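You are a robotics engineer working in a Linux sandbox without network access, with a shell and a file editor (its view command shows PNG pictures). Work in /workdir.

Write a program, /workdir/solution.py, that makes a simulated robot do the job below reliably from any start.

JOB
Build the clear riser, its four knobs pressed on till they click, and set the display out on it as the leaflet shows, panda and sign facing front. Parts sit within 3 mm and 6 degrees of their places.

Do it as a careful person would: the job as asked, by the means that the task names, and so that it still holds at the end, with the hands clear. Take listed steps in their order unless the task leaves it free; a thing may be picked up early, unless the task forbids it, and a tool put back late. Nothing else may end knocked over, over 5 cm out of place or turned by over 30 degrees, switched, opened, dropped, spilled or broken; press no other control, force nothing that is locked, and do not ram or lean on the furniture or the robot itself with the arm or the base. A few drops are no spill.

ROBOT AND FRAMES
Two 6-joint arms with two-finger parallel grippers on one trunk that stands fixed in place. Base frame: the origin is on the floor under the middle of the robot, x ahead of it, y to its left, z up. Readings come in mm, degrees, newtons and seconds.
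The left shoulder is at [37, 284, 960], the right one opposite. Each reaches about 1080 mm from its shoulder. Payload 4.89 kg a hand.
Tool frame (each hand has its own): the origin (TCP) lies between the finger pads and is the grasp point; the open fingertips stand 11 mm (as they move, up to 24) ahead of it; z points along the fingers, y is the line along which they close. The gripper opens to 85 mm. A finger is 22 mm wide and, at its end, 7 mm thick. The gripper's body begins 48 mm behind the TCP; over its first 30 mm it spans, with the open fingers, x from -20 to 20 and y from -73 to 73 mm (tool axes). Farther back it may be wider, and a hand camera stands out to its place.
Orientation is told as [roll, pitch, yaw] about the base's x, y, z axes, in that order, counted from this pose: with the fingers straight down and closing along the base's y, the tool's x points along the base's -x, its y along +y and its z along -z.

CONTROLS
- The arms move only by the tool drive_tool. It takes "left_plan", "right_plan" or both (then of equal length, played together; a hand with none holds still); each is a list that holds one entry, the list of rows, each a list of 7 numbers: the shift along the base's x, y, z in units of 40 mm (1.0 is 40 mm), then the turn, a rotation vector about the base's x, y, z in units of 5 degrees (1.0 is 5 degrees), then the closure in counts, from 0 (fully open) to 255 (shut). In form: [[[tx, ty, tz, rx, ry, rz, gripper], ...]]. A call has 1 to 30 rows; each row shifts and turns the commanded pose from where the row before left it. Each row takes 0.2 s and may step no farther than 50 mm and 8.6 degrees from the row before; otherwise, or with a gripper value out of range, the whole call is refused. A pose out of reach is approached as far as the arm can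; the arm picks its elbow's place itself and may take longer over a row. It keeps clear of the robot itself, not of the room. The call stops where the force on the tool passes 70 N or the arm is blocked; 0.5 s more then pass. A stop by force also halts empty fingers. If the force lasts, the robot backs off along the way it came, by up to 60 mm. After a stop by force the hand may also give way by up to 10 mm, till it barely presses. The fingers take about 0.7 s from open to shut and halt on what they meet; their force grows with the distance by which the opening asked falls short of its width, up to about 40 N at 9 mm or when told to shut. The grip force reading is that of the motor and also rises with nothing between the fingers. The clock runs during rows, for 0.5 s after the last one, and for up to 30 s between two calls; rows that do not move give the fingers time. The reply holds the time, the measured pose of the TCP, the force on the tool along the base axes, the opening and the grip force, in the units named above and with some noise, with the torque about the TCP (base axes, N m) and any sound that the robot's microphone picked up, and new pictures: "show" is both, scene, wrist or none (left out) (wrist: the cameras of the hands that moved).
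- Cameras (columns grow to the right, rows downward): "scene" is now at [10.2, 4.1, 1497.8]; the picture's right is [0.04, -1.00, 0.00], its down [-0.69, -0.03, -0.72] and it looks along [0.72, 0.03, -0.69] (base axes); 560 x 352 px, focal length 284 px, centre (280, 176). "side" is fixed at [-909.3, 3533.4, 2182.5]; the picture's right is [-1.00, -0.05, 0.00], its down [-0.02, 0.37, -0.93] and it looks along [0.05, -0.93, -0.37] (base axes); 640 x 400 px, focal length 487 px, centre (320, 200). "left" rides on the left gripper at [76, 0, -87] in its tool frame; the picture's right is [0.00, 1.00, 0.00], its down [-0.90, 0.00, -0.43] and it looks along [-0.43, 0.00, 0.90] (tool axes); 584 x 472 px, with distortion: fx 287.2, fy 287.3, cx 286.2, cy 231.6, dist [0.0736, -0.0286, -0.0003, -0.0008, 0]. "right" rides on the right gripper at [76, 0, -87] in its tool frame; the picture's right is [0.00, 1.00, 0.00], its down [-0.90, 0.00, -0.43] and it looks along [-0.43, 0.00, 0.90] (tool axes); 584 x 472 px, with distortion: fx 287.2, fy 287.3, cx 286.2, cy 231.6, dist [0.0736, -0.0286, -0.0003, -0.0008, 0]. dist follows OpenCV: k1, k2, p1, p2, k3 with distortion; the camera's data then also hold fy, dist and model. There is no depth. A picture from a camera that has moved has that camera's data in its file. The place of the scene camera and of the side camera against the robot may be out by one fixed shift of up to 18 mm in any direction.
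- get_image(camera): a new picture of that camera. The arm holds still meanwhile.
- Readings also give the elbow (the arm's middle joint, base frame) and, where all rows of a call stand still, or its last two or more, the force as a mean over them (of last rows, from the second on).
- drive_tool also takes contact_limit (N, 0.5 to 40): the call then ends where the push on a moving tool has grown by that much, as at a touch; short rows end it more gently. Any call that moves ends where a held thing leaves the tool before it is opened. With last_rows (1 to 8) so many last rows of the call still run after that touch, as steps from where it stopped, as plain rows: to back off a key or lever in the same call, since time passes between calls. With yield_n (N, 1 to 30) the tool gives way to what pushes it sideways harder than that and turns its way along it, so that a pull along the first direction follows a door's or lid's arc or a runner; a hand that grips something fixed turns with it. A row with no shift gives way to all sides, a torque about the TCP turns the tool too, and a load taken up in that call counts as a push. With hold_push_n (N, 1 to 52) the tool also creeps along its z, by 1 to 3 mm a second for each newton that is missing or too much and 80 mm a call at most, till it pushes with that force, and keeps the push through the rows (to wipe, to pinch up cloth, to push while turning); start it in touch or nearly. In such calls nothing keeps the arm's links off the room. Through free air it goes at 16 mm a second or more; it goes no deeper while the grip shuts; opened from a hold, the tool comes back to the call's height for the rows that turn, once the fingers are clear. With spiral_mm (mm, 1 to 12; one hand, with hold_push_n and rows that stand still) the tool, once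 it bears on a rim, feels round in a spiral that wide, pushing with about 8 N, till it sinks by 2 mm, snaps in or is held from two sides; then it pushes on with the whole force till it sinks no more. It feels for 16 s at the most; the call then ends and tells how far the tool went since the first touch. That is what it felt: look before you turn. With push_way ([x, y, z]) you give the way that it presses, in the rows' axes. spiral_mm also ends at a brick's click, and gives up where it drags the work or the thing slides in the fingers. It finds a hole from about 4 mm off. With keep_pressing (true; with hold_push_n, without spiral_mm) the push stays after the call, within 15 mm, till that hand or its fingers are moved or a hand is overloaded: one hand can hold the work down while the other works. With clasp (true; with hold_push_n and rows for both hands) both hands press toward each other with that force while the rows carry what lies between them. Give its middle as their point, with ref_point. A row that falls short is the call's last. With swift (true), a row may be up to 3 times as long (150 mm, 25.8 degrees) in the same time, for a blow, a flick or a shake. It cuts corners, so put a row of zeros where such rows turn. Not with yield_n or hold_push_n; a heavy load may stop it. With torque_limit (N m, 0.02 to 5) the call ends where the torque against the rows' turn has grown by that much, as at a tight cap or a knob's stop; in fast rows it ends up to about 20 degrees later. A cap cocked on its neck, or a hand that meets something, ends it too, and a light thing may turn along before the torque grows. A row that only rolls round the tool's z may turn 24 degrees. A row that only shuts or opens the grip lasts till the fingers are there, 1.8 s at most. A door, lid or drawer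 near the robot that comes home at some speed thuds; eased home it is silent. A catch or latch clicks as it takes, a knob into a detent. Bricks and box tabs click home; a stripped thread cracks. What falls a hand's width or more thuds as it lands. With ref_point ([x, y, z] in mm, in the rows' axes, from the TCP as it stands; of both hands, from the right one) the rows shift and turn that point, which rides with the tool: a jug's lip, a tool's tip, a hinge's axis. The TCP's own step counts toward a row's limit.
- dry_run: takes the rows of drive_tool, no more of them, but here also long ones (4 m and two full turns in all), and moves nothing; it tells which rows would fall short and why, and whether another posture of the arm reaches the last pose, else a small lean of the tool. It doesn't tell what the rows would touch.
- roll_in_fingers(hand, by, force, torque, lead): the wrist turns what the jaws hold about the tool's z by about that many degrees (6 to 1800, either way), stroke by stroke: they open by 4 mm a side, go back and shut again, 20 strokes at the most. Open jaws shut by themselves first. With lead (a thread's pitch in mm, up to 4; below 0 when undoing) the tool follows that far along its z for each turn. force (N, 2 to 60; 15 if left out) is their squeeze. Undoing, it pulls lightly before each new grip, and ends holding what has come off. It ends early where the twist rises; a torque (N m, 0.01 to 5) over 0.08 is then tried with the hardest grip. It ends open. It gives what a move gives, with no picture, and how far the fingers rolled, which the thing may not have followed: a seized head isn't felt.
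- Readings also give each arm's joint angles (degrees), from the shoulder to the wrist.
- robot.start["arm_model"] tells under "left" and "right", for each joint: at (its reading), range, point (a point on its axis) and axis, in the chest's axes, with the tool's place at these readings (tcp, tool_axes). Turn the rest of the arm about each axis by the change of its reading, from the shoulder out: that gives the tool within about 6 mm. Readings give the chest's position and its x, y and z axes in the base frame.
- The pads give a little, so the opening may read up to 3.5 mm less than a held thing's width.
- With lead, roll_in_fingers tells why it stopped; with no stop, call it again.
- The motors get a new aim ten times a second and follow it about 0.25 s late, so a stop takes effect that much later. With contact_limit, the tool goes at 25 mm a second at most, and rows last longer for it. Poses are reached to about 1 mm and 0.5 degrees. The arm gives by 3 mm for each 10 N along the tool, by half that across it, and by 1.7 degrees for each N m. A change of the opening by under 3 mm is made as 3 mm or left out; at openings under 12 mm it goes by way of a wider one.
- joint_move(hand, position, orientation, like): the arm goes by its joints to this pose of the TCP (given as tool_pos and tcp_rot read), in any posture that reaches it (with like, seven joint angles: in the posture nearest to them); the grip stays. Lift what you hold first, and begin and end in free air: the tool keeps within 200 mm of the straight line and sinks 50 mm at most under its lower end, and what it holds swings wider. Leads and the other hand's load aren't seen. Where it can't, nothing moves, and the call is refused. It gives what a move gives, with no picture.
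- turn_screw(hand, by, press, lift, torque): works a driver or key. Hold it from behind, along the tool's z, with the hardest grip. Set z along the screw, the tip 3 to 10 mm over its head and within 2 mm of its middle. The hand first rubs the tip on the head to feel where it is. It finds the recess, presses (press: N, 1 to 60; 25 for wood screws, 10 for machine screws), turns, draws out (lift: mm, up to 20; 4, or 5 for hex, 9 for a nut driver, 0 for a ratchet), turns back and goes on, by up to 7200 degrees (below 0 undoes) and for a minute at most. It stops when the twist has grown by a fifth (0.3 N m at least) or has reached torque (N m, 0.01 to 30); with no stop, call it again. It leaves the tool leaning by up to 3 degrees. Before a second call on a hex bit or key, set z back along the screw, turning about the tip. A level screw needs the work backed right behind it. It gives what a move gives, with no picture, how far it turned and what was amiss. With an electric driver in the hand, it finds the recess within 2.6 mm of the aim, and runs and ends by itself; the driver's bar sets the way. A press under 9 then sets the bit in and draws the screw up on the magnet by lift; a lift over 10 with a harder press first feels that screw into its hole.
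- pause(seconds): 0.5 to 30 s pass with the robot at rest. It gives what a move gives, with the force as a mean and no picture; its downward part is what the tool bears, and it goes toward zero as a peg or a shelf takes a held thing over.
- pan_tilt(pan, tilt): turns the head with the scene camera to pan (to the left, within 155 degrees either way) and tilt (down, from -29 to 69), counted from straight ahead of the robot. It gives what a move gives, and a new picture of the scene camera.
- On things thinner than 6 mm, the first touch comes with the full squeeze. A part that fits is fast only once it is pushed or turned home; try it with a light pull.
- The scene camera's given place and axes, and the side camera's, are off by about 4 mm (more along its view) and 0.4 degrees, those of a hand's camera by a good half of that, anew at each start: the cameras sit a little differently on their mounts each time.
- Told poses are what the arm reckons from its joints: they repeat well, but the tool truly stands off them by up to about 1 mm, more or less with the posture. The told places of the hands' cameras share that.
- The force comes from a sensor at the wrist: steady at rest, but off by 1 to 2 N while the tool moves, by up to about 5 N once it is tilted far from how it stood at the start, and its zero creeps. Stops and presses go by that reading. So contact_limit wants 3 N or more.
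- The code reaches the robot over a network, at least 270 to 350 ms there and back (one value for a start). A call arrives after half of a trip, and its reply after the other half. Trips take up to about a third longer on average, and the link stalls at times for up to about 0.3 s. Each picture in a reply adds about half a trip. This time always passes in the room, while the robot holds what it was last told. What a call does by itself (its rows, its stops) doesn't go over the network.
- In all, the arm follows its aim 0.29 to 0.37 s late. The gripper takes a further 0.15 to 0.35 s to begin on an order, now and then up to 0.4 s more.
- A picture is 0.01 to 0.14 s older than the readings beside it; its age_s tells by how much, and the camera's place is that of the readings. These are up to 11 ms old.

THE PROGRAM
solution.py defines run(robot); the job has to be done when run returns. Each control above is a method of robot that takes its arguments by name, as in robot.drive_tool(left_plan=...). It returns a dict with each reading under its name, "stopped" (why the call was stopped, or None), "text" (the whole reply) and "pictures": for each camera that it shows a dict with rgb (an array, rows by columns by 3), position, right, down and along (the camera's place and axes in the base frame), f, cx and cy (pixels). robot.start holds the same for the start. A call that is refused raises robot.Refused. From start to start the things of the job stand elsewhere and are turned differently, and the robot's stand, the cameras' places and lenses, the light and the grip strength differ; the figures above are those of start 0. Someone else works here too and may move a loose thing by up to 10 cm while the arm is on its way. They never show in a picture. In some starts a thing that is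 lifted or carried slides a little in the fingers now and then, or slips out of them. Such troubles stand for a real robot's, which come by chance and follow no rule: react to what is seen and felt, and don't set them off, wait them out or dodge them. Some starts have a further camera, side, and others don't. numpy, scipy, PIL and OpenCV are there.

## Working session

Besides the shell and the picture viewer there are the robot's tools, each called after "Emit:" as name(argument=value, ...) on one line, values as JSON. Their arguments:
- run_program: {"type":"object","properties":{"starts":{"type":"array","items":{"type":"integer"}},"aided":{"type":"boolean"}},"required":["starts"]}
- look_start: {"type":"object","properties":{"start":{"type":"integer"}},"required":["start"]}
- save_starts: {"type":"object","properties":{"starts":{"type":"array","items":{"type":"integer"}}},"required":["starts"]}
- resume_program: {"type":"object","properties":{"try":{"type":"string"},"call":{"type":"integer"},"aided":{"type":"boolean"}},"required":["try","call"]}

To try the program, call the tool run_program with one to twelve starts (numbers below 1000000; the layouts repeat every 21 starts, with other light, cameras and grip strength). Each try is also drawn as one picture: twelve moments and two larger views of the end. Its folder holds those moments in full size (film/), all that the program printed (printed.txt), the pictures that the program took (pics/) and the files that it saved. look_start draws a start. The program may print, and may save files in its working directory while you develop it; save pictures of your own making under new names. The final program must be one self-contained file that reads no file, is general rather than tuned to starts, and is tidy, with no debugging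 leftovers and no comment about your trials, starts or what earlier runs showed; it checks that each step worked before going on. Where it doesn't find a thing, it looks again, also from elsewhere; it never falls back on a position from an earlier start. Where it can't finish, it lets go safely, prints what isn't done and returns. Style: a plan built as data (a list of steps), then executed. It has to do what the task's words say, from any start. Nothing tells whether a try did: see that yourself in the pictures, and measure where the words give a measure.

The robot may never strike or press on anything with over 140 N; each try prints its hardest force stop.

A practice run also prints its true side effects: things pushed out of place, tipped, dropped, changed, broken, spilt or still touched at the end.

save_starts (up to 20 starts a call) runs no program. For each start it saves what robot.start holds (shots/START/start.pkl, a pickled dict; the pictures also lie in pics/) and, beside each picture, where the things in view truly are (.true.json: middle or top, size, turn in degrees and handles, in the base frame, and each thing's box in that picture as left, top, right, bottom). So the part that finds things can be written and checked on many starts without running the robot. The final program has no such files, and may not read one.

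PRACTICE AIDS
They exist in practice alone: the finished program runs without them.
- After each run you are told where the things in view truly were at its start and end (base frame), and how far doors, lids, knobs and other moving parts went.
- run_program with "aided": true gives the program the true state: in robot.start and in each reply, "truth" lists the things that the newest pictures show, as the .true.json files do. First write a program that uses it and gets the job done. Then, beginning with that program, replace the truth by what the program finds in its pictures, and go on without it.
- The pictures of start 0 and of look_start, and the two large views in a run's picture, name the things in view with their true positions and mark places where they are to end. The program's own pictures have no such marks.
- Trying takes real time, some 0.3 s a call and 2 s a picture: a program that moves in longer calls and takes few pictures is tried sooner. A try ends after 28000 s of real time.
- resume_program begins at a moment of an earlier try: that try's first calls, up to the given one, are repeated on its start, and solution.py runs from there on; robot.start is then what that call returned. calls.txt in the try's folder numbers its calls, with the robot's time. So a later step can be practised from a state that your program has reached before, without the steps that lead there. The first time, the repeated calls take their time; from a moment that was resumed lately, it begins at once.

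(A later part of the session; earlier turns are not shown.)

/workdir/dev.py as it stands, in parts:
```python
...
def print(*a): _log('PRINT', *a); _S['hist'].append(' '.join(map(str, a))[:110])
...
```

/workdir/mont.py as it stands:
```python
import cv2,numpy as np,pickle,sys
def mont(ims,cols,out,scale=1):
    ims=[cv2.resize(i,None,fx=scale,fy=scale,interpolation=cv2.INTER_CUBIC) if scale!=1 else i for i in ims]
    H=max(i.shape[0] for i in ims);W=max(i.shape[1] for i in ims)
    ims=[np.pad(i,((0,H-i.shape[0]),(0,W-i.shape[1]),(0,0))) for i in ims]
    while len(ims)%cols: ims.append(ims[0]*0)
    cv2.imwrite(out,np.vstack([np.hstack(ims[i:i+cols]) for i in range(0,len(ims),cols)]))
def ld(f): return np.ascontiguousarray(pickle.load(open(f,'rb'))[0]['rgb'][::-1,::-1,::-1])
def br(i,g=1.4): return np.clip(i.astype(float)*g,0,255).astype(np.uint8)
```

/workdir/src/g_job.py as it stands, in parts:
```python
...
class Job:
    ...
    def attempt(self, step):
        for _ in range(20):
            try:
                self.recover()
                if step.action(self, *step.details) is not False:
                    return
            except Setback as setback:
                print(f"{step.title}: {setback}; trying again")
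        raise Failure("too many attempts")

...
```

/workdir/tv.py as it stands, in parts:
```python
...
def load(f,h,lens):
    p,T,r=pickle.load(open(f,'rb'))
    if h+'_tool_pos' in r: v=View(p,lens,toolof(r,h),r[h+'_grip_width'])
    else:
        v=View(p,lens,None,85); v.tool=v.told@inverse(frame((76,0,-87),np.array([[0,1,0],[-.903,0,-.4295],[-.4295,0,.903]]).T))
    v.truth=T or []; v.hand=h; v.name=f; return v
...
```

Emit:
run_program(starts=[5,6,7,8,9], aided=true)

```text
start 5: the program ran to its end; ended at 1143 s after 519 calls; force stops 0; side effects: none; picture: runs/037_start5/film.png
truly, at the start (base frame, mm): riser plinth middle [873.0, -53.0, 756.0], turned -88.0 degrees; riser post middle [926.0, 346.0, 801.0], turned -94.0 degrees; riser post middle [923.0, 298.0, 801.0], turned -94.0 degrees; riser post middle [920.0, 251.0, 801.0], turned -94.0 degrees; riser post middle [917.0, 203.0, 801.0], turned -94.0 degrees; clear riser deck middle [685.0, -33.0, 755.0], turned -89.0 degrees; small cocoa tub middle [977.0, -318.0, 784.0], turned 6.0 degrees; small cocoa tub middle [677.0, -525.0, 784.0], turned -95.0 degrees; panda ornament middle [833.0, -313.0, 780.0], turned 145.0 degrees; oblong sweet dish middle [946.0, -425.0, 750.0], turned -15.0 degrees; foil truffle middle [1023.0, -213.0, 750.0], turned 121.0 degrees; foil truffle middle [693.0, -262.0, 750.0], turned 57.0 degrees; foil truffle middle [875.0, -454.0, 750.0], turned -3.0 degrees; roast sample tin middle [763.0, 355.0, 771.0], turned 117.0 degrees; roast sample tin middle [697.0, 335.0, 771.0], turned -49.0 degrees; roast sample tin middle [1003.0, 240.0, 771.0], turned -119.0 degrees
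truly, at the end (base frame, mm): riser plinth middle [806.0, -48.0, 756.0], turned -89.0 degrees; riser post middle [806.0, -211.0, 803.0], turned -175.0 degrees; riser post middle [801.0, 115.0, 803.0], turned -115.0 degrees; riser post middle [882.0, -210.0, 803.0], turned -130.0 degrees; riser post middle [877.0, 116.0, 803.0], turned -35.0 degrees; clear riser deck middle [622.0, -34.0, 755.0], turned -90.0 degrees; small cocoa tub middle [977.0, -318.0, 784.0], turned 6.0 degrees; small cocoa tub middle [677.0, -525.0, 784.0], turned -95.0 degrees; panda ornament middle [833.0, -313.0, 780.0], turned 145.0 degrees; oblong sweet dish middle [946.0, -425.0, 750.0], turned -15.0 degrees; foil truffle middle [616.0, -294.0, 750.0], turned 58.0 degrees; roast sample tin middle [763.0, 355.0, 771.0], turned 117.0 degrees; roast sample tin middle [697.0, 335.0, 771.0], turned -49.0 degrees; roast sample tin middle [1003.0, 240.0, 771.0], turned -119.0 degrees; cocoa sign middle [697.0, -373.0, 776.0], turned -88.0 degrees; riser knob middle [857.0, 175.0, 749.0], turned -107.0 degrees
6 setbacks; ['The riser is built and the display is set out.']

start 6: the program ran to its end; ended at 398 s after 139 calls; force stops 0; side effects: none; picture: runs/037_start6/film.png
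truly, at the start (base frame, mm): riser plinth middle [885.0, -33.0, 756.0], turned -87.0 degrees; riser post middle [930.0, 358.0, 801.0], turned -88.0 degrees; riser post middle [931.0, 310.0, 801.0], turned -88.0 degrees; riser post middle [933.0, 262.0, 801.0], turned -88.0 degrees; riser post middle [934.0, 214.0, 801.0], turned -88.0 degrees; clear riser deck middle [672.0, -51.0, 755.0], turned -89.0 degrees; small cocoa tub middle [841.0, -503.0, 784.0], turned 95.0 degrees; small cocoa tub middle [850.0, -407.0, 784.0], turned -45.0 degrees; panda ornament middle [813.0, -302.0, 780.0], turned -164.0 degrees; oblong sweet dish middle [958.0, -344.0, 750.0], turned -30.0 degrees; foil truffle middle [699.0, -500.0, 750.0], turned 53.0 degrees; foil truffle middle [731.0, -312.0, 750.0], turned -170.0 degrees; foil truffle middle [777.0, -383.0, 750.0], turned 49.0 degrees; roast sample tin middle [737.0, 443.0, 771.0], turned -21.0 degrees; roast sample tin middle [761.0, 272.0, 771.0], turned 4.0 degrees; roast sample tin middle [680.0, 369.0, 771.0], turned 160.0 degrees
truly, at the end (base frame, mm): riser plinth middle [807.0, -11.0, 756.0], turned -89.0 degrees; riser post middle [930.0, 358.0, 801.0], turned -88.0 degrees; riser post middle [932.0, 310.0, 801.0], turned -88.0 degrees; riser post middle [934.0, 262.0, 801.0], turned -88.0 degrees; riser post middle [902.0, 200.0, 747.0], turned -165.0 degrees; clear riser deck middle [622.0, -52.0, 755.0], turned -90.0 degrees; small cocoa tub middle [841.0, -503.0, 784.0], turned 95.0 degrees; small cocoa tub middle [850.0, -407.0, 784.0], turned -45.0 degrees; panda ornament middle [813.0, -302.0, 780.0], turned -164.0 degrees; oblong sweet dish middle [958.0, -344.0, 750.0], turned -30.0 degrees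; foil truffle middle [699.0, -500.0, 750.0], turned 53.0 degrees; foil truffle middle [731.0, -312.0, 750.0], turned -170.0 degrees; foil truffle middle [777.0, -383.0, 750.0], turned 49.0 degrees; roast sample tin middle [737.0, 443.0, 771.0], turned -21.0 degrees; roast sample tin middle [761.0, 272.0, 771.0], turned 4.0 degrees; roast sample tin middle [680.0, 369.0, 771.0], turned 160.0 degrees
1 setbacks; ['Stopped: there is no way to get at the post. Not done: stand post 1 in the plinth; stand post 2 in the plinth;']

start 7: the program ran to its end; ended at 874 s after 320 calls; force stops 0; side effects: none; picture: runs/037_start7/film.png
truly, at the start (base frame, mm): riser plinth middle [865.0, -21.0, 756.0], turned -91.0 degrees; riser post middle [902.0, 451.0, 801.0], turned -87.0 degrees; riser post middle [904.0, 403.0, 801.0], turned -87.0 degrees; riser post middle [907.0, 355.0, 801.0], turned -87.0 degrees; riser post middle [909.0, 307.0, 801.0], turned -87.0 degrees; clear riser deck middle [678.0, 46.0, 755.0], turned -94.0 degrees; small cocoa tub middle [788.0, -397.0, 784.0], turned -48.0 degrees; small cocoa tub middle [656.0, -419.0, 784.0], turned -171.0 degrees; panda ornament middle [871.0, -351.0, 780.0], turned 104.0 degrees; oblong sweet dish middle [1058.0, -297.0, 750.0], turned 175.0 degrees; foil truffle middle [943.0, -277.0, 750.0], turned -143.0 degrees; foil truffle middle [1013.0, -386.0, 750.0], turned -180.0 degrees; foil truffle middle [912.0, -417.0, 750.0], turned -93.0 degrees; roast sample tin middle [694.0, 343.0, 771.0], turned 82.0 degrees; roast sample tin middle [696.0, 276.0, 771.0], turned -31.0 degrees; roast sample tin middle [807.0, 493.0, 771.0], turned -12.0 degrees
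truly, at the end (base frame, mm): riser plinth middle [800.0, 18.0, 756.0], turned -90.0 degrees; riser post middle [797.0, -145.0, 803.0], turned -93.0 degrees; riser post middle [799.0, 181.0, 803.0], turned -48.0 degrees; riser post middle [873.0, -146.0, 803.0], turned -83.0 degrees; riser post middle [875.0, 180.0, 803.0], turned -139.0 degrees; clear riser deck middle [618.0, 47.0, 755.0], turned -90.0 degrees; small cocoa tub middle [788.0, -397.0, 784.0], turned -48.0 degrees; small cocoa tub middle [656.0, -419.0, 784.0], turned -171.0 degrees; panda ornament middle [871.0, -351.0, 780.0], turned 104.0 degrees; oblong sweet dish middle [1058.0, -297.0, 750.0], turned 175.0 degrees; foil truffle middle [943.0, -277.0, 750.0], turned -143.0 degrees; roast sample tin middle [694.0, 343.0, 771.0], turned 82.0 degrees; roast sample tin middle [651.0, 450.0, 771.0], turned -17.0 degrees; roast sample tin middle [807.0, 493.0, 771.0], turned -12.0 degrees; cocoa sign middle [650.0, -258.0, 776.0], turned -102.0 degrees; riser knob middle [805.0, 263.0, 749.0], turned -66.0 degrees
6 setbacks; ['The riser is built and the display is set out.']

start 8: the program ran to its end; ended at 1042 s after 426 calls; force stops 0; side effects: none; picture: runs/037_start8/film.png
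truly, at the start (base frame, mm): riser plinth middle [863.0, 41.0, 756.0], turned -91.0 degrees; riser post middle [970.0, 463.0, 801.0], turned -107.0 degrees; riser post middle [957.0, 417.0, 801.0], turned -107.0 degrees; riser post middle [943.0, 371.0, 801.0], turned -107.0 degrees; riser post middle [929.0, 325.0, 801.0], turned -107.0 degrees; clear riser deck middle [679.0, 57.0, 755.0], turned -89.0 degrees; small cocoa tub middle [898.0, -401.0, 784.0], turned 128.0 degrees; small cocoa tub middle [796.0, -337.0, 784.0], turned 56.0 degrees; panda ornament middle [684.0, -174.0, 780.0], turned 160.0 degrees; oblong sweet dish middle [903.0, -241.0, 750.0], turned -82.0 degrees; foil truffle middle [802.0, -417.0, 750.0], turned -132.0 degrees; foil truffle middle [651.0, -275.0, 750.0], turned -36.0 degrees; foil truffle middle [842.0, -480.0, 750.0], turned 173.0 degrees; roast sample tin middle [773.0, 341.0, 771.0], turned -169.0 degrees; roast sample tin middle [858.0, 456.0, 771.0], turned -63.0 degrees; roast sample tin middle [697.0, 459.0, 771.0], turned 175.0 degrees
truly, at the end (base frame, mm): riser plinth middle [807.0, 48.0, 756.0], turned -90.0 degrees; riser post middle [803.0, -114.0, 803.0], turned -165.0 degrees; riser post middle [748.0, 218.0, 767.0], turned 89.0 degrees; riser post middle [880.0, -114.0, 803.0], turned -75.0 degrees; riser post middle [879.0, 211.0, 803.0], turned -32.0 degrees; clear riser deck middle [623.0, 76.0, 755.0], turned -90.0 degrees; small cocoa tub middle [898.0, -401.0, 784.0], turned 128.0 degrees; small cocoa tub middle [796.0, -337.0, 784.0], turned 56.0 degrees; panda ornament middle [684.0, -174.0, 780.0], turned 160.0 degrees; oblong sweet dish middle [903.0, -241.0, 750.0], turned -82.0 degrees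; foil truffle middle [802.0, -417.0, 750.0], turned -132.0 degrees; foil truffle middle [651.0, -275.0, 750.0], turned -36.0 degrees; foil truffle middle [842.0, -480.0, 750.0], turned 173.0 degrees; roast sample tin middle [829.0, 417.0, 771.0], turned -161.0 degrees; roast sample tin middle [858.0, 456.0, 771.0], turned -63.0 degrees; roast sample tin middle [697.0, 459.0, 771.0], turned 175.0 degrees
5 setbacks; ['The riser is built and the display is set out.']

start 9: the program ran to its end; ended at 858 s after 308 calls; force stops 0; side effects: none; picture: runs/037_start9/film.png
truly, at the start (base frame, mm): riser plinth middle [868.0, 160.0, 756.0], turned -88.0 degrees; riser post middle [930.0, 543.0, 801.0], turned -90.0 degrees; riser post middle [930.0, 495.0, 801.0], turned -90.0 degrees; riser post middle [930.0, 447.0, 801.0], turned -90.0 degrees; riser post middle [930.0, 399.0, 801.0], turned -90.0 degrees; clear riser deck middle [679.0, 146.0, 755.0], turned -93.0 degrees; small cocoa tub middle [777.0, -241.0, 784.0], turned -162.0 degrees; small cocoa tub middle [1050.0, -4.0, 784.0], turned -148.0 degrees; panda ornament middle [710.0, -342.0, 780.0], turned 80.0 degrees; oblong sweet dish middle [833.0, -131.0, 750.0], turned -102.0 degrees; foil truffle middle [929.0, -337.0, 750.0], turned -25.0 degrees; foil truffle middle [714.0, -112.0, 750.0], turned -139.0 degrees; foil truffle middle [882.0, -364.0, 750.0], turned -139.0 degrees; roast sample tin middle [1003.0, 465.0, 771.0], turned -16.0 degrees; roast sample tin middle [1004.0, 602.0, 771.0], turned -48.0 degrees; roast sample tin middle [688.0, 537.0, 771.0], turned -92.0 degrees
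truly, at the end (base frame, mm): riser plinth middle [806.0, 123.0, 756.0], turned -89.0 degrees; riser post middle [807.0, -41.0, 803.0], turned -100.0 degrees; riser post middle [883.0, -39.0, 803.0], turned 170.0 degrees; riser post middle [876.0, 288.0, 803.0], turned -9.0 degrees; riser post middle [800.0, 286.0, 803.0], turned 57.0 degrees; clear riser deck middle [621.0, 145.0, 755.0], turned -90.0 degrees; small cocoa tub middle [777.0, -241.0, 784.0], turned -162.0 degrees; small cocoa tub middle [1050.0, -4.0, 784.0], turned -148.0 degrees; panda ornament middle [710.0, -342.0, 780.0], turned 80.0 degrees; oblong sweet dish middle [833.0, -131.0, 750.0], turned -102.0 degrees; foil truffle middle [929.0, -337.0, 750.0], turned -25.0 degrees; foil truffle middle [714.0, -112.0, 750.0], turned -139.0 degrees; foil truffle middle [882.0, -364.0, 750.0], turned -139.0 degrees; roast sample tin middle [1003.0, 465.0, 771.0], turned -16.0 degrees; roast sample tin middle [1004.0, 602.0, 771.0], turned -48.0 degrees; roast sample tin middle [688.0, 537.0, 771.0], turned -92.0 degrees
4 setbacks; ['The riser is built and the display is set out.']
```

```bash
cd /workdir && for s in 5 6 7 8 9; do echo == $s; grep "FUMBLE\|PRINT\|identify\|STEP stand" runs/037_start$s/log.txt | grep -v GRADE | cut -c1-150 | sed 's/in the plinth//; s/; trying again//'; done
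```

```text
== 5
 175.3 STEP stand post 1  call 71
 193.3 FUMBLE post row 9 [876.5 115.7 812. ]
 195.4 PRINT stand post 1 : the post slipped out of the fingers
 266.9   identify post True lying 0 [833.7 214.2 747.5] 37.5 err [-1.2 -0.2 -0.5] yaw 0.0 tilt 90.0/90 0.7s
 315.9 STEP stand post 2  call 121
 338.8 FUMBLE post row 32 [ 880.  -210.   811.6]
 340.9 PRINT stand post 2 : the post slipped out of the fingers
 399.2   identify post True lying 0 [ 885.3 -156.4  767.5] -89.4 err [-1.1 -0.1  0.5] yaw -0.0 tilt 90.0/90 0.7s
 445.2 STEP stand post 3  call 171
 470.0 FUMBLE post row 18 [800.4 113.6 813.8]
 472.5 PRINT stand post 3 : the post slipped out of the fingers
 525.6   identify post True lying 0 [829.7 169.9 767.5] 118.2 err [-0.6 -1.   0.5] yaw 0.0 tilt 90.0/90 0.5s
 576.6   identify post True lying 0 [709.3 285.8 747.5] -90.0 err [-0.7 -0.8  0.5] yaw 0.0 tilt 90.0/90 0.5s
 609.6 STEP stand post 4  call 228
 634.8 FUMBLE post row 43 [ 805.4 -212.9  812.5]
 636.8 PRINT stand post 4 : the post slipped out of the fingers
 696.4   identify post True lying 0 [ 867.2 -173.8  767.5] -90.6 err [-0.7 -0.3  0.5] yaw 0.0 tilt 90.0/90 0.7s
 882.3 PRINT stand post 4 : the post does not go down into its place
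1055.2 PRINT stand post 4 : the post does not go down into its place
1142.8 PRINT The riser is built and the display is set out.
== 6
 184.8 STEP stand post 1  call 71
 203.5 FUMBLE post row 9 [878.  152.  812.7]
 205.8 PRINT stand post 1 : the post slipped out of the fingers
 276.9   identify post True lying 0 [915.  144.5 747.7] -129.3 err [-0.2 -0.7 -1.5] yaw 0.0 tilt 91.2/90 0.6s
 330.3   identify knob True upright [680.2 239.4 740. ] 0.0 err [ 0.2 -0.6 -0. ] yaw -0.0 tilt 0.0/0 1.6s
 387.2   identify knob True upright [879.3 450.4 740. ] 0.0 err [ 0.3 -0.6 -0. ] yaw 0.0 tilt 0.0/0 1.6s
 397.1 PRINT Stopped: there is no way to get at the post. Not done: stand post 1 ; stand post 2 in the plinth; stand post 3 in the plinth
== 7
 190.4 STEP stand post 1  call 73
 209.0 FUMBLE post row 11 [874.9 179.7 811.4]
 211.3 PRINT stand post 1 : the post slipped out of the fingers
 264.0   identify post True lying 0 [887.2 231.6 767.5] 89.6 err [-0.1 -0.9  0.5] yaw 0.0 tilt 90.0/90 0.6s
 296.6 PRINT stand post 1 : the post slipped out of the fingers
 350.0   identify post True lying 0 [913.5 216.7 747.5] -50.8 err [ 0.4 -0.6 -0.5] yaw 0.0 tilt 90.0/90 0.6s
 402.4   identify knob True upright [750.4 419.6 740. ] 0.0 err [ 0.4 -0.4 -0. ] yaw 0.0 tilt 0.0/0 1.6s
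 455.5 STEP stand post 2  call 171
 477.7 FUMBLE post row 22 [887.7  68.9 835. ]
 479.8 PRINT stand post 2 : the post slipped out of the fingers
 513.1   identify post True lying 0 [888.6  97.5 767.5] -103.2 err [-0.3 -0.7 -0.5] yaw -0.0 tilt 90.0/90 0.7s
 548.4 STEP stand post 3  call 204
 574.3 FUMBLE post row 19 [801.1 179.9 811.5]
 576.7 PRINT stand post 3 : the post slipped out of the fingers
 628.4   identify post True lying 0 [753.1 305.1 747.5] -132.9 err [-0.5 -0.4  0.5] yaw 0.0 tilt 90.0/90 0.7s
 684.0   identify orange tin True upright [651.2 449.5 740. ] 0.0 err [ 0.2 -0.5 -0.2] yaw 0.0 tilt 0.0/0 0.5s
 699.8 PRINT stand post 3 : the post slipped out of the fingers
 737.7   identify post True lying 0 [756.8 306.4 747.5] -128.8 err [ 0.3 -0.  -0.5] yaw 0.0 tilt 90.0/90 0.7s
 770.1 STEP stand post 4  call 283
 793.6 FUMBLE post row 30 [832.4  52.3 820.7]
 795.7 PRINT stand post 4 : the post slipped out of the fingers
 830.9   identify post True lying 0 [839.1  77.2 767.5] -84.5 err [ 0.5 -1.2 -0.5] yaw 0.0 tilt 90.0/90 0.7s
 872.9 PRINT The riser is built and the display is set out.
== 8
 203.7 STEP stand post 1  call 73
 224.1 FUMBLE post row 12 [879.5 211.1 812.4]
 226.4 PRINT stand post 1 : the post slipped out of the fingers
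 282.6   identify post True lying 0 [888.  261.1 767.5] -111.4 err [-1.2  0.2  0.5] yaw -0.0 tilt 90.0/90 0.6s
 316.5 STEP stand post 2  call 113
 339.0 FUMBLE post row 27 [893.3 -14.6 812.4]
 341.2 PRINT stand post 2 : the post slipped out of the fingers
 390.1   identify post True lying 0 [931.1  57.  747.4] -139.2 err [-0.6  0.4  0.2] yaw -0.0 tilt 89.2/90 0.7s
 451.3   identify post True lying 0 [ 713.5 -228.7  747.5] 0.0 err [-0.9  2.   0.5] yaw -0.0 tilt 90.0/90 0.5s
 483.2 STEP stand post 3  call 167
 508.3 FUMBLE post row 19 [803.1 211.1 812.9]
 510.6 PRINT stand post 3 : the post slipped out of the fingers
 566.5   identify post True lying 0 [817.1 281.9 765.4] -170.1 err [-1.   0.1 -0.4] yaw 0.0 tilt 88.8/90 0.7s
 599.6 STEP stand post 4  call 208
 626.7 FUMBLE post row 44 [ 801.8 -114.8  812.5]
 628.9 PRINT stand post 4 : the post slipped out of the fingers
 690.9   identify post True lying 0 [817.6 -76.6 771.1] 97.9 err [-0.7  1.4 -1.6] yaw -0.0 tilt 95.8/90 0.6s
 897.7 PRINT stand post 4 : the post does not go down into its place
1041.6 PRINT The riser is built and the display is set out.
== 9
 204.2 STEP stand post 1  call 74
 223.7 FUMBLE post row 12 [876.8 287.4 812. ]
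 226.3 PRINT stand post 1 : the post slipped out of the fingers
 283.4   identify post True lying 0 [918.8 346.1 750.9] 156.7 err [-0.8  0.7 -2.4] yaw 0.0 tilt 95.4/90 0.6s
 332.4   identify post True lying 0 [810.  556.5 747.5] -90.0 err [-0.3 -0.1 -0.5] yaw -0.0 tilt 90.0/90 0.6s
 351.2 FUMBLE post row 13 [876.1 286.7 811.9]
 353.5 PRINT stand post 1 : the post slipped out of the fingers
 409.6   identify post True lying 0 [843.  410.8 743. ] -108.1 err [-1.   0.5 -1.2] yaw 0.0 tilt 79.0/80 0.7s
 442.9 STEP stand post 2  call 157
 463.9 FUMBLE post row 24 [899.  152.3 812.4]
 466.4 PRINT stand post 2 : the post slipped out of the fingers
 503.9   identify post True lying 0 [926.9 208.3 746.6] -149.9 err [-0.4 -0.2 -0.9] yaw -0.0 tilt 89.4/90 0.5s
 558.4   identify post True lying 0 [650.  496.6 747.5] -90.0 err [ 0.  -0.   0.5] yaw 0.0 tilt 90.0/90 0.5s
 597.3 STEP stand post 3  call 211
 670.5 STEP stand post 4  call 245
 696.8 FUMBLE post row 40 [810.6 -19.8 811.7]
 699.2 PRINT stand post 4 : the post slipped out of the fingers
 761.1   identify post True lying 0 [827.4  49.4 767.5] -84.4 err [-0.1 -1.  -0.5] yaw 0.0 tilt 90.0/90 0.7s
 813.6   identify post True lying 0 [ 939.3 -173.8  747.5] -90.0 err [-0.7 -0.4  0.5] yaw 0.0 tilt 90.0/90 0.8s
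 857.4 PRINT The riser is built and the display is set out.
```

```bash
cd /workdir && awk '$1>690' runs/037_start8/log.txt | grep -v "refine\|discover" | grep -v " 2 d \[\|hold_push" | cut -c1-170 | head -75
```

```text
 690.9   #235 r 16 d [-3.8  1.1 69.2] g 0  -> [812.4, -134.9, 894.9] F [-0.2, 0.0, 0.0] w 85.2 0.1 
 690.9   look p076_examine_r 
 690.9   identify post True lying 0 [817.6 -76.6 771.1] 97.9 err [-0.7  1.4 -1.6] yaw -0.0 tilt 95.8/90 0.6s
 690.9   plan post lying 0 [817.6 -76.6 771.1] -> [ 802.7 -114.   747. ] R c13.2 w15 o30 | lean 46 roll -82 spare 181 | lean 50 roll -71 spare 70 0.2s
 695.8   #237 r 12 d [0.2 9.5 2.1] g 165  -> [812.3, -124.5, 897.9] F [0.6, 3.0, 2.4] w 30.0 0.1 
 703.1   #239 r 24 d [   0.4    0.6 -111.8] g 165 {'contact_limit': 6} -> [812.4, -126.0, 784.3] F [0.7, 3.4, 2.7] w 30.0 0.1 
 705.5   #240 r 4 d [0. 0. 0.] g 249  -> [812.4, -126.0, 784.4] F [0.6, 3.5, 2.8] w 14.8 38.9 
 710.8   #241 r 20 d [-14.4  29.6  45.3] g 249  -> [797.4, -95.3, 830.3] F [-1.8, -4.7, -3.0] w 14.8 38.6 
 710.8   look p077_set_down_r held err [ 0.  -0.9 -2.1] yaw 0.0 tilt 0.2/6
 710.8   confirm plinth True n 156 share 0.80 like 0.90 [804.9  49.5 740. ] -90.1 err [-1.2  0.5  0. ] yaw -0.1 tilt 0.0/0
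 716.6   #244 r 19 d [ -0.    0.5 -37. ] g 249 {'contact_limit': 4} -> [797.6, -95.7, 805.6] F [-1.6, -4.6, -1.3] w 14.8 39.2 stopped in row 13: TOUCH
 727.8   #250 r 12 d [ -0.3   0.4 -15.4] g 249 {'contact_limit': 4} -> [791.6, -97.3, 806.4] F [-1.4, -5.0, -2.8] w 14.8 39.1 
 733.5   #253 r 15 d [ -0.3  -0.  -19.9] g 249 {'contact_limit': 4} -> [797.9, -95.9, 805.6] F [-1.7, -4.8, -1.8] w 14.8 39.2 stopped in row 10: TOUCH
 742.0   #258 r 12 d [  0.2  -0.9 -15.8] g 249 {'contact_limit': 4} -> [799.1, -96.0, 805.8] F [-1.2, -4.2, -1.9] w 14.8 38.7 stopped in row 7: TOUCH
 750.8   #263 r 13 d [  0.3   0.3 -16.6] g 249 {'contact_limit': 4} -> [798.2, -94.7, 805.4] F [-1.4, -4.5, -1.7] w 14.8 38.3 stopped in row 7: TOUCH
 759.5   #268 r 12 d [ -0.4   0.8 -16.3] g 249 {'contact_limit': 4} -> [796.4, -94.5, 805.5] F [-1.3, -4.7, -1.6] w 14.8 39.1 stopped in row 7: TOUCH
 769.8   #274 r 13 d [ -0.   -0.3 -16.7] g 249 {'contact_limit': 4} -> [796.1, -95.5, 805.8] F [-1.8, -4.8, -1.3] w 14.8 38.9 stopped in row 7: TOUCH
 778.4   #279 r 12 d [  0.6  -0.  -16.4] g 249 {'contact_limit': 4} -> [797.1, -97.3, 805.7] F [-1.3, -4.9, -1.8] w 14.8 39.0 stopped in row 7: TOUCH
 786.9   #284 r 12 d [ -0.    0.5 -16.3] g 249 {'contact_limit': 4} -> [798.5, -96.6, 805.6] F [-1.4, -4.9, -1.2] w 14.8 38.5 stopped in row 7: TOUCH
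 795.6   #289 r 12 d [  1.2   0.4 -16.2] g 249 {'contact_limit': 4} -> [801.4, -94.9, 806.1] F [-1.3, -4.4, -0.9] w 14.8 39.5 stopped in row 7: TOUCH
 804.5   #294 r 13 d [ -0.3  -0.3 -16.5] g 249 {'contact_limit': 4} -> [799.4, -94.9, 805.8] F [-1.5, -4.6, -1.3] w 14.8 38.5 stopped in row 7: TOUCH
 814.7   #300 r 13 d [  0.2  -0.5 -17. ] g 249 {'contact_limit': 4} -> [798.3, -93.5, 805.7] F [-1.2, -4.7, -1.1] w 14.8 38.6 stopped in row 8: TOUCH
 823.5   #305 r 12 d [ -0.4  -0.8 -16.5] g 249 {'contact_limit': 4} -> [798.0, -93.6, 805.2] F [-1.1, -4.6, -1.4] w 14.8 38.6 stopped in row 7: TOUCH
 832.3   #310 r 13 d [  0.3   0.8 -17. ] g 249 {'contact_limit': 4} -> [795.6, -93.1, 805.1] F [-1.1, -4.9, -1.0] w 14.8 38.9 stopped in row 8: TOUCH
 841.5   #315 r 15 d [ -0.   -0.4 -19.6] g 249 {'contact_limit': 4} -> [795.4, -95.1, 805.8] F [-0.4, -4.4, -1.4] w 14.8 38.3 stopped in row 10: TOUCH
 850.2   #320 r 13 d [ -0.1   0.3 -17.2] g 249 {'contact_limit': 4} -> [795.3, -96.2, 805.7] F [-0.5, -4.8, -1.4] w 14.8 39.0 stopped in row 8: TOUCH
 859.3   #325 r 13 d [ -0.1  -0.4 -16.3] g 249 {'contact_limit': 4} -> [795.5, -97.8, 805.5] F [-0.7, -4.6, -1.1] w 14.8 38.9 stopped in row 7: TOUCH
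 868.0   #330 r 13 d [ -0.2   0.1 -16.8] g 249 {'contact_limit': 4} -> [796.4, -98.1, 805.6] F [-0.7, -4.5, -1.1] w 14.8 38.1 stopped in row 8: TOUCH
 876.8   #335 r 13 d [  0.5  -0.5 -17.1] g 249 {'contact_limit': 4} -> [798.2, -98.7, 805.9] F [-0.9, -4.7, -1.6] w 14.8 38.6 stopped in row 7: TOUCH
 885.5   #340 r 12 d [  0.2  -0.  -16.9] g 249 {'contact_limit': 4} -> [799.1, -98.3, 805.9] F [-1.2, -4.5, -1.2] w 14.8 39.2 stopped in row 7: TOUCH
 894.3   #345 r 12 d [ -0.1   0.9 -16.4] g 249 {'contact_limit': 4} -> [800.3, -96.6, 805.6] F [-0.6, -4.8, -1.3] w 14.8 38.6 stopped in row 7: TOUCH
 897.7 PRINT stand post 4 in the plinth: the post does not go down into its place; trying again
 900.1   #348 r 6 d [-2.6  0.6 54.4] g 249  -> [797.3, -95.6, 856.8] F [-1.2, -4.7, -3.1] w 14.8 39.4 
 900.1   look p078_set_down_r held err [ 0.1 -1.2 -1.6] yaw 0.0 tilt 0.3/6
 900.1   confirm plinth True n 130 share 0.79 like 0.88 [805.3  49.5 740. ] -90.1 err [-0.8  0.5  0. ] yaw -0.1 tilt 0.0/0
 907.3   #351 r 25 d [ -0.2   0.5 -63.8] g 249 {'contact_limit': 4} -> [798.0, -95.3, 805.3] F [-1.6, -4.3, -1.9] w 14.8 38.0 stopped in row 20: TOUCH
 918.5   #357 r 11 d [ -0.1   0.1 -14.9] g 249 {'contact_limit': 4} -> [792.4, -97.6, 806.3] F [-1.3, -4.4, -2.9] w 14.8 38.1 
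 924.3   #360 r 15 d [  0.1  -0.4 -19.9] g 249 {'contact_limit': 4} -> [798.2, -96.3, 805.4] F [-1.2, -4.5, -2.2] w 14.8 39.0 stopped in row 10: TOUCH
 934.6   #366 r 13 d [  1.   -0.1 -16.8] g 249 {'contact_limit': 4} -> [799.8, -96.7, 805.5] F [-1.6, -4.6, -1.2] w 14.8 38.5 stopped in row 8: TOUCH
 943.3   #371 r 13 d [  0.    0.4 -17.3] g 249 {'contact_limit': 4} -> [798.9, -94.1, 805.5] F [-1.3, -4.6, -0.9] w 14.8 38.8 stopped in row 8: TOUCH
 951.9   #376 r 12 d [ -0.5   0.6 -17.1] g 249 {'contact_limit': 4} -> [797.1, -93.9, 805.4] F [-1.2, -4.2, -1.6] w 14.8 38.8 stopped in row 7: TOUCH
 962.3   #382 r 13 d [ -0.6  -0.4 -17. ] g 249 {'contact_limit': 4} -> [796.4, -95.9, 805.8] F [-1.3, -4.4, -1.4] w 14.8 39.1 stopped in row 8: TOUCH
 972.5   #388 r 13 d [ -0.2   0.4 -16.9] g 249 {'contact_limit': 4} -> [797.5, -96.1, 805.9] F [-1.2, -4.5, -0.9] w 14.8 38.6 stopped in row 8: TOUCH
 981.3   #393 r 13 d [  0.   -0.1 -16.4] g 249 {'contact_limit': 4} -> [798.5, -97.1, 805.5] F [-1.2, -4.2, -1.3] w 14.8 38.6 stopped in row 7: TOUCH
 989.8   #398 r 12 d [ -0.2   0.3 -16.5] g 249 {'contact_limit': 4} -> [800.7, -94.9, 806.2] F [-1.8, -4.5, -1.1] w 14.8 38.9 stopped in row 7: TOUCH
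 998.6   #403 r 13 d [  0.6   0.4 -16.8] g 249 {'contact_limit': 4} -> [800.5, -94.8, 806.0] F [-1.4, -4.8, -1.2] w 14.8 38.8 stopped in row 7: TOUCH
1007.3   #408 r 13 d [ -0.1   0.7 -16.8] g 249 {'contact_limit': 4} -> [799.7, -93.0, 805.9] F [-1.8, -4.7, -1.3] w 14.8 38.7 stopped in row 7: TOUCH
1016.0   #413 r 12 d [ -0.2   0.6 -16.5] g 249 {'contact_limit': 4} -> [797.4, -92.8, 804.6] F [-1.9, -4.5, -2.7] w 14.8 38.4 stopped in row 7: TOUCH
1024.8   #418 r 12 d [  0.2   0.4 -16.1] g 249 {'contact_limit': 4} -> [796.3, -92.9, 804.7] F [-1.5, -3.8, -2.1] w 14.8 38.5 stopped in row 7: TOUCH
1032.5   #422 r 4 d [0. 0. 0.] g 190  -> [796.7, -93.1, 797.7] F [-1.3, -4.1, -2.2] w 21.6 0.1 
1034.9   #423 r 6 d [  0.    0.  111.6] g 190  -> [797.0, -93.0, 907.1] F [-1.7, -3.8, -2.5] w 21.6 0.1 
1034.9   look p079_check_r 
1034.9   confirm plinth True n 155 share 0.77 like 0.00 [805.3  49.9 740. ] -90.1 err [-1.8  1.9  0. ] yaw -0.1 tilt 0.0/0
1034.9   confirm post True n 64 share 0.70 like 0.66 [ 802.7 -113.3  747. ] -75.1 err [-0.3  0.7  0.6] yaw -0.0 tilt 0.0/0
1034.9 STEP move the hands clear call 424
1041.6   #425 r 24 d [-167.  -427.   152.9] g 190  -> [628.8, -519.6, 1059.7] F [-0.2, 0.5, 0.1] w 21.6 0.0 
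1041.6 PRINT The riser is built and the display is set out.
1041.6 END cpu 82 calls 425 pics 79
1041.6 PRINT GRADE BAD post far y0 t90; BAD tin far y0 t0; BAD tin far y0 t0; BAD tin far y0 t0; knob unseen; knob unseen; knob unseen; knob unseen; sign unseen; BAD deck
```

```bash
cd /workdir && awk '$1>696' runs/037_start5/log.txt | grep "look\|plan\|confirm\|PRINT" | cut -c1-170; python - <<'E'
from tv import *
import os
for run,lo in (('037_start8',40),('037_start5',60)):
    for f in sorted(glob.glob(f'runs/{run}/p*.pkl')):
        n=int(os.path.basename(f)[1:4])
        if n<lo or not any(k in f for k in ('set_down','check','take')): continue
        d=pickle.load(open(f,'rb'))
        print(run,os.path.basename(f),[(t['centre'],t.get('tilt')) for t in d['truth'] if 'plinth' in t['name'] or 'post' in t['name'] and 'block' not in t['name'] and t['centre'][0]<860])
E
```

```text
 696.4   look p080_examine_r 
 696.4   plan post lying 0 [ 867.2 -173.8  767.5] -> [ 805.8 -211.1  747. ] R c12.5 w15 o30 | lean 35 roll -94 spare 135 | lean 55 roll -80 spare 123 0.2s
 715.8   look p081_set_down_r held err [-1.1  1.3  0.5] yaw -0.0 tilt 0.1/4
 715.8   confirm plinth True n 135 share 0.88 like 0.00 [805.7 -48.6 740. ] -89.1 err [-0.4 -0.6  0. ] yaw -0.1 tilt 0.0/0
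 882.3 PRINT stand post 4 in the plinth: the post does not go down into its place; trying again
 884.5   look p082_set_down_r held err [0.1 1.7 0.4] yaw -0.0 tilt 0.2/4
 884.5   confirm plinth True n 109 share 0.85 like 0.00 [805.8 -48.8 740. ] -89.1 err [-0.3 -0.8  0. ] yaw -0.1 tilt 0.0/0
1055.2 PRINT stand post 4 in the plinth: the post does not go down into its place; trying again
1060.3   look p083_set_down_r held err [-0.4  1.1  1.9] yaw 0.0 tilt 90.3/87
1060.3   confirm plinth True n 364 share 0.77 like 0.66 [805.8 -48.9 740. ] -89.1 err [-0.3 -0.9  0. ] yaw -0.1 tilt 0.0/0
1075.5   look p084_check_r 
1075.5   confirm plinth True n 361 share 0.74 like 0.37 [805.8 -48.9 740. ] -89.1 err [-0.3 -0.9  0. ] yaw -0.1 tilt 0.0/0
1075.5   confirm post True n 112 share 0.72 like 0.57 [ 866.1 -174.9  767.5] -89.9 err [-0.1 -0.4  0.5] yaw 0.0 tilt 90.0/90
1075.5   plan post lying 0 [ 866.1 -174.9  767.5] -> [ 805.7 -211.9  747. ] R c13.0 w15 o30 | lean 35 roll -95 spare 133 | lean 55 roll -80 spare 124 0.3s
1093.2   look p085_set_down_r held err [-0.   0.5  1.1] yaw -0.0 tilt 0.2/1
1093.2   confirm plinth True n 139 share 0.87 like 1.00 [805.7 -48.8 740. ] -89.1 err [-0.4 -0.8  0. ] yaw -0.1 tilt 0.0/0
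1136.8   look p086_check_r 
1136.8   confirm plinth True n 130 share 0.68 like 0.00 [805.7 -48.6 740. ] -89.1 err [-0.4 -0.6  0. ] yaw -0.1 tilt 0.0/0
1136.8   confirm post True n 66 share 0.69 like 0.80 [ 805.7 -210.9  747. ] -74.1 err [-0.3  0.1  0.6] yaw -0.0 tilt 0.0/0
1142.8 PRINT The riser is built and the display is set out.
1142.8 PRINT GRADE BAD tin far y0 t0; BAD tin far y0 t0; BAD tin far y0 t0; knob unseen; knob unseen; knob unseen; knob unseen; sign unseen; BAD deck far y-1 t0; BAD tub 
037_start8 p040_check_l.pkl [([806.0, 49.0, 756.0], 0)]
037_start8 p041_take_l.pkl [([806.0, 49.0, 756.0], 0)]
037_start8 p053_set_down_r.pkl [([806.0, 49.0, 756.0], 0)]
037_start8 p054_check_r.pkl [([806.0, 49.0, 756.0], 0)]
037_start8 p055_take_l.pkl [([806.0, 49.0, 756.0], 0)]
037_start8 p065_set_down_l.pkl [([806.0, 49.0, 756.0], 0), ([803.0, 213.0, 837.0], 1)]
037_start8 p066_check_l.pkl [([806.0, 49.0, 756.0], 0), ([804.0, 212.0, 803.0], 0)]
037_start8 p067_take_l.pkl [([806.0, 49.0, 756.0], 0), ([804.0, 212.0, 803.0], 0)]
037_start8 p077_set_down_r.pkl [([806.0, 49.0, 756.0], 0), ([802.0, -112.0, 841.0], 6), ([804.0, 212.0, 803.0], 0)]
037_start8 p078_set_down_r.pkl [([806.0, 49.0, 756.0], 0), ([802.0, -112.0, 867.0], 6), ([804.0, 212.0, 803.0], 0)]
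037_start8 p079_check_r.pkl [([807.0, 48.0, 756.0], 0), ([803.0, -114.0, 803.0], 0), ([748.0, 218.0, 767.0], 90)]
037_start5 p069_set_down_l.pkl [([806.0, -48.0, 756.0], 0), ([800.0, 114.0, 837.0], 1)]
037_start5 p070_check_l.pkl [([806.0, -48.0, 756.0], 0), ([801.0, 115.0, 803.0], 0)]
037_start5 p071_take_l.pkl [([806.0, -48.0, 756.0], 0), ([801.0, 115.0, 803.0], 0)]
037_start5 p081_set_down_r.pkl [([806.0, -48.0, 756.0], 0), ([807.0, -212.0, 838.0], 4), ([801.0, 115.0, 803.0], 0)]
037_start5 p082_set_down_r.pkl [([806.0, -48.0, 756.0], 0), ([806.0, -214.0, 866.0], 4), ([801.0, 115.0, 803.0], 0)]
037_start5 p083_set_down_r.pkl [([806.0, -48.0, 756.0], 0), ([801.0, 115.0, 803.0], 0)]
037_start5 p084_check_r.pkl [([806.0, -48.0, 756.0], 0), ([801.0, 115.0, 803.0], 0)]
037_start5 p085_set_down_r.pkl [([806.0, -48.0, 756.0], 0), ([806.0, -212.0, 837.0], 1), ([801.0, 115.0, 803.0], 0)]
037_start5 p086_check_r.pkl [([806.0, -48.0, 756.0], 0), ([806.0, -211.0, 803.0], 0), ([801.0, 115.0, 803.0], 0)]
```

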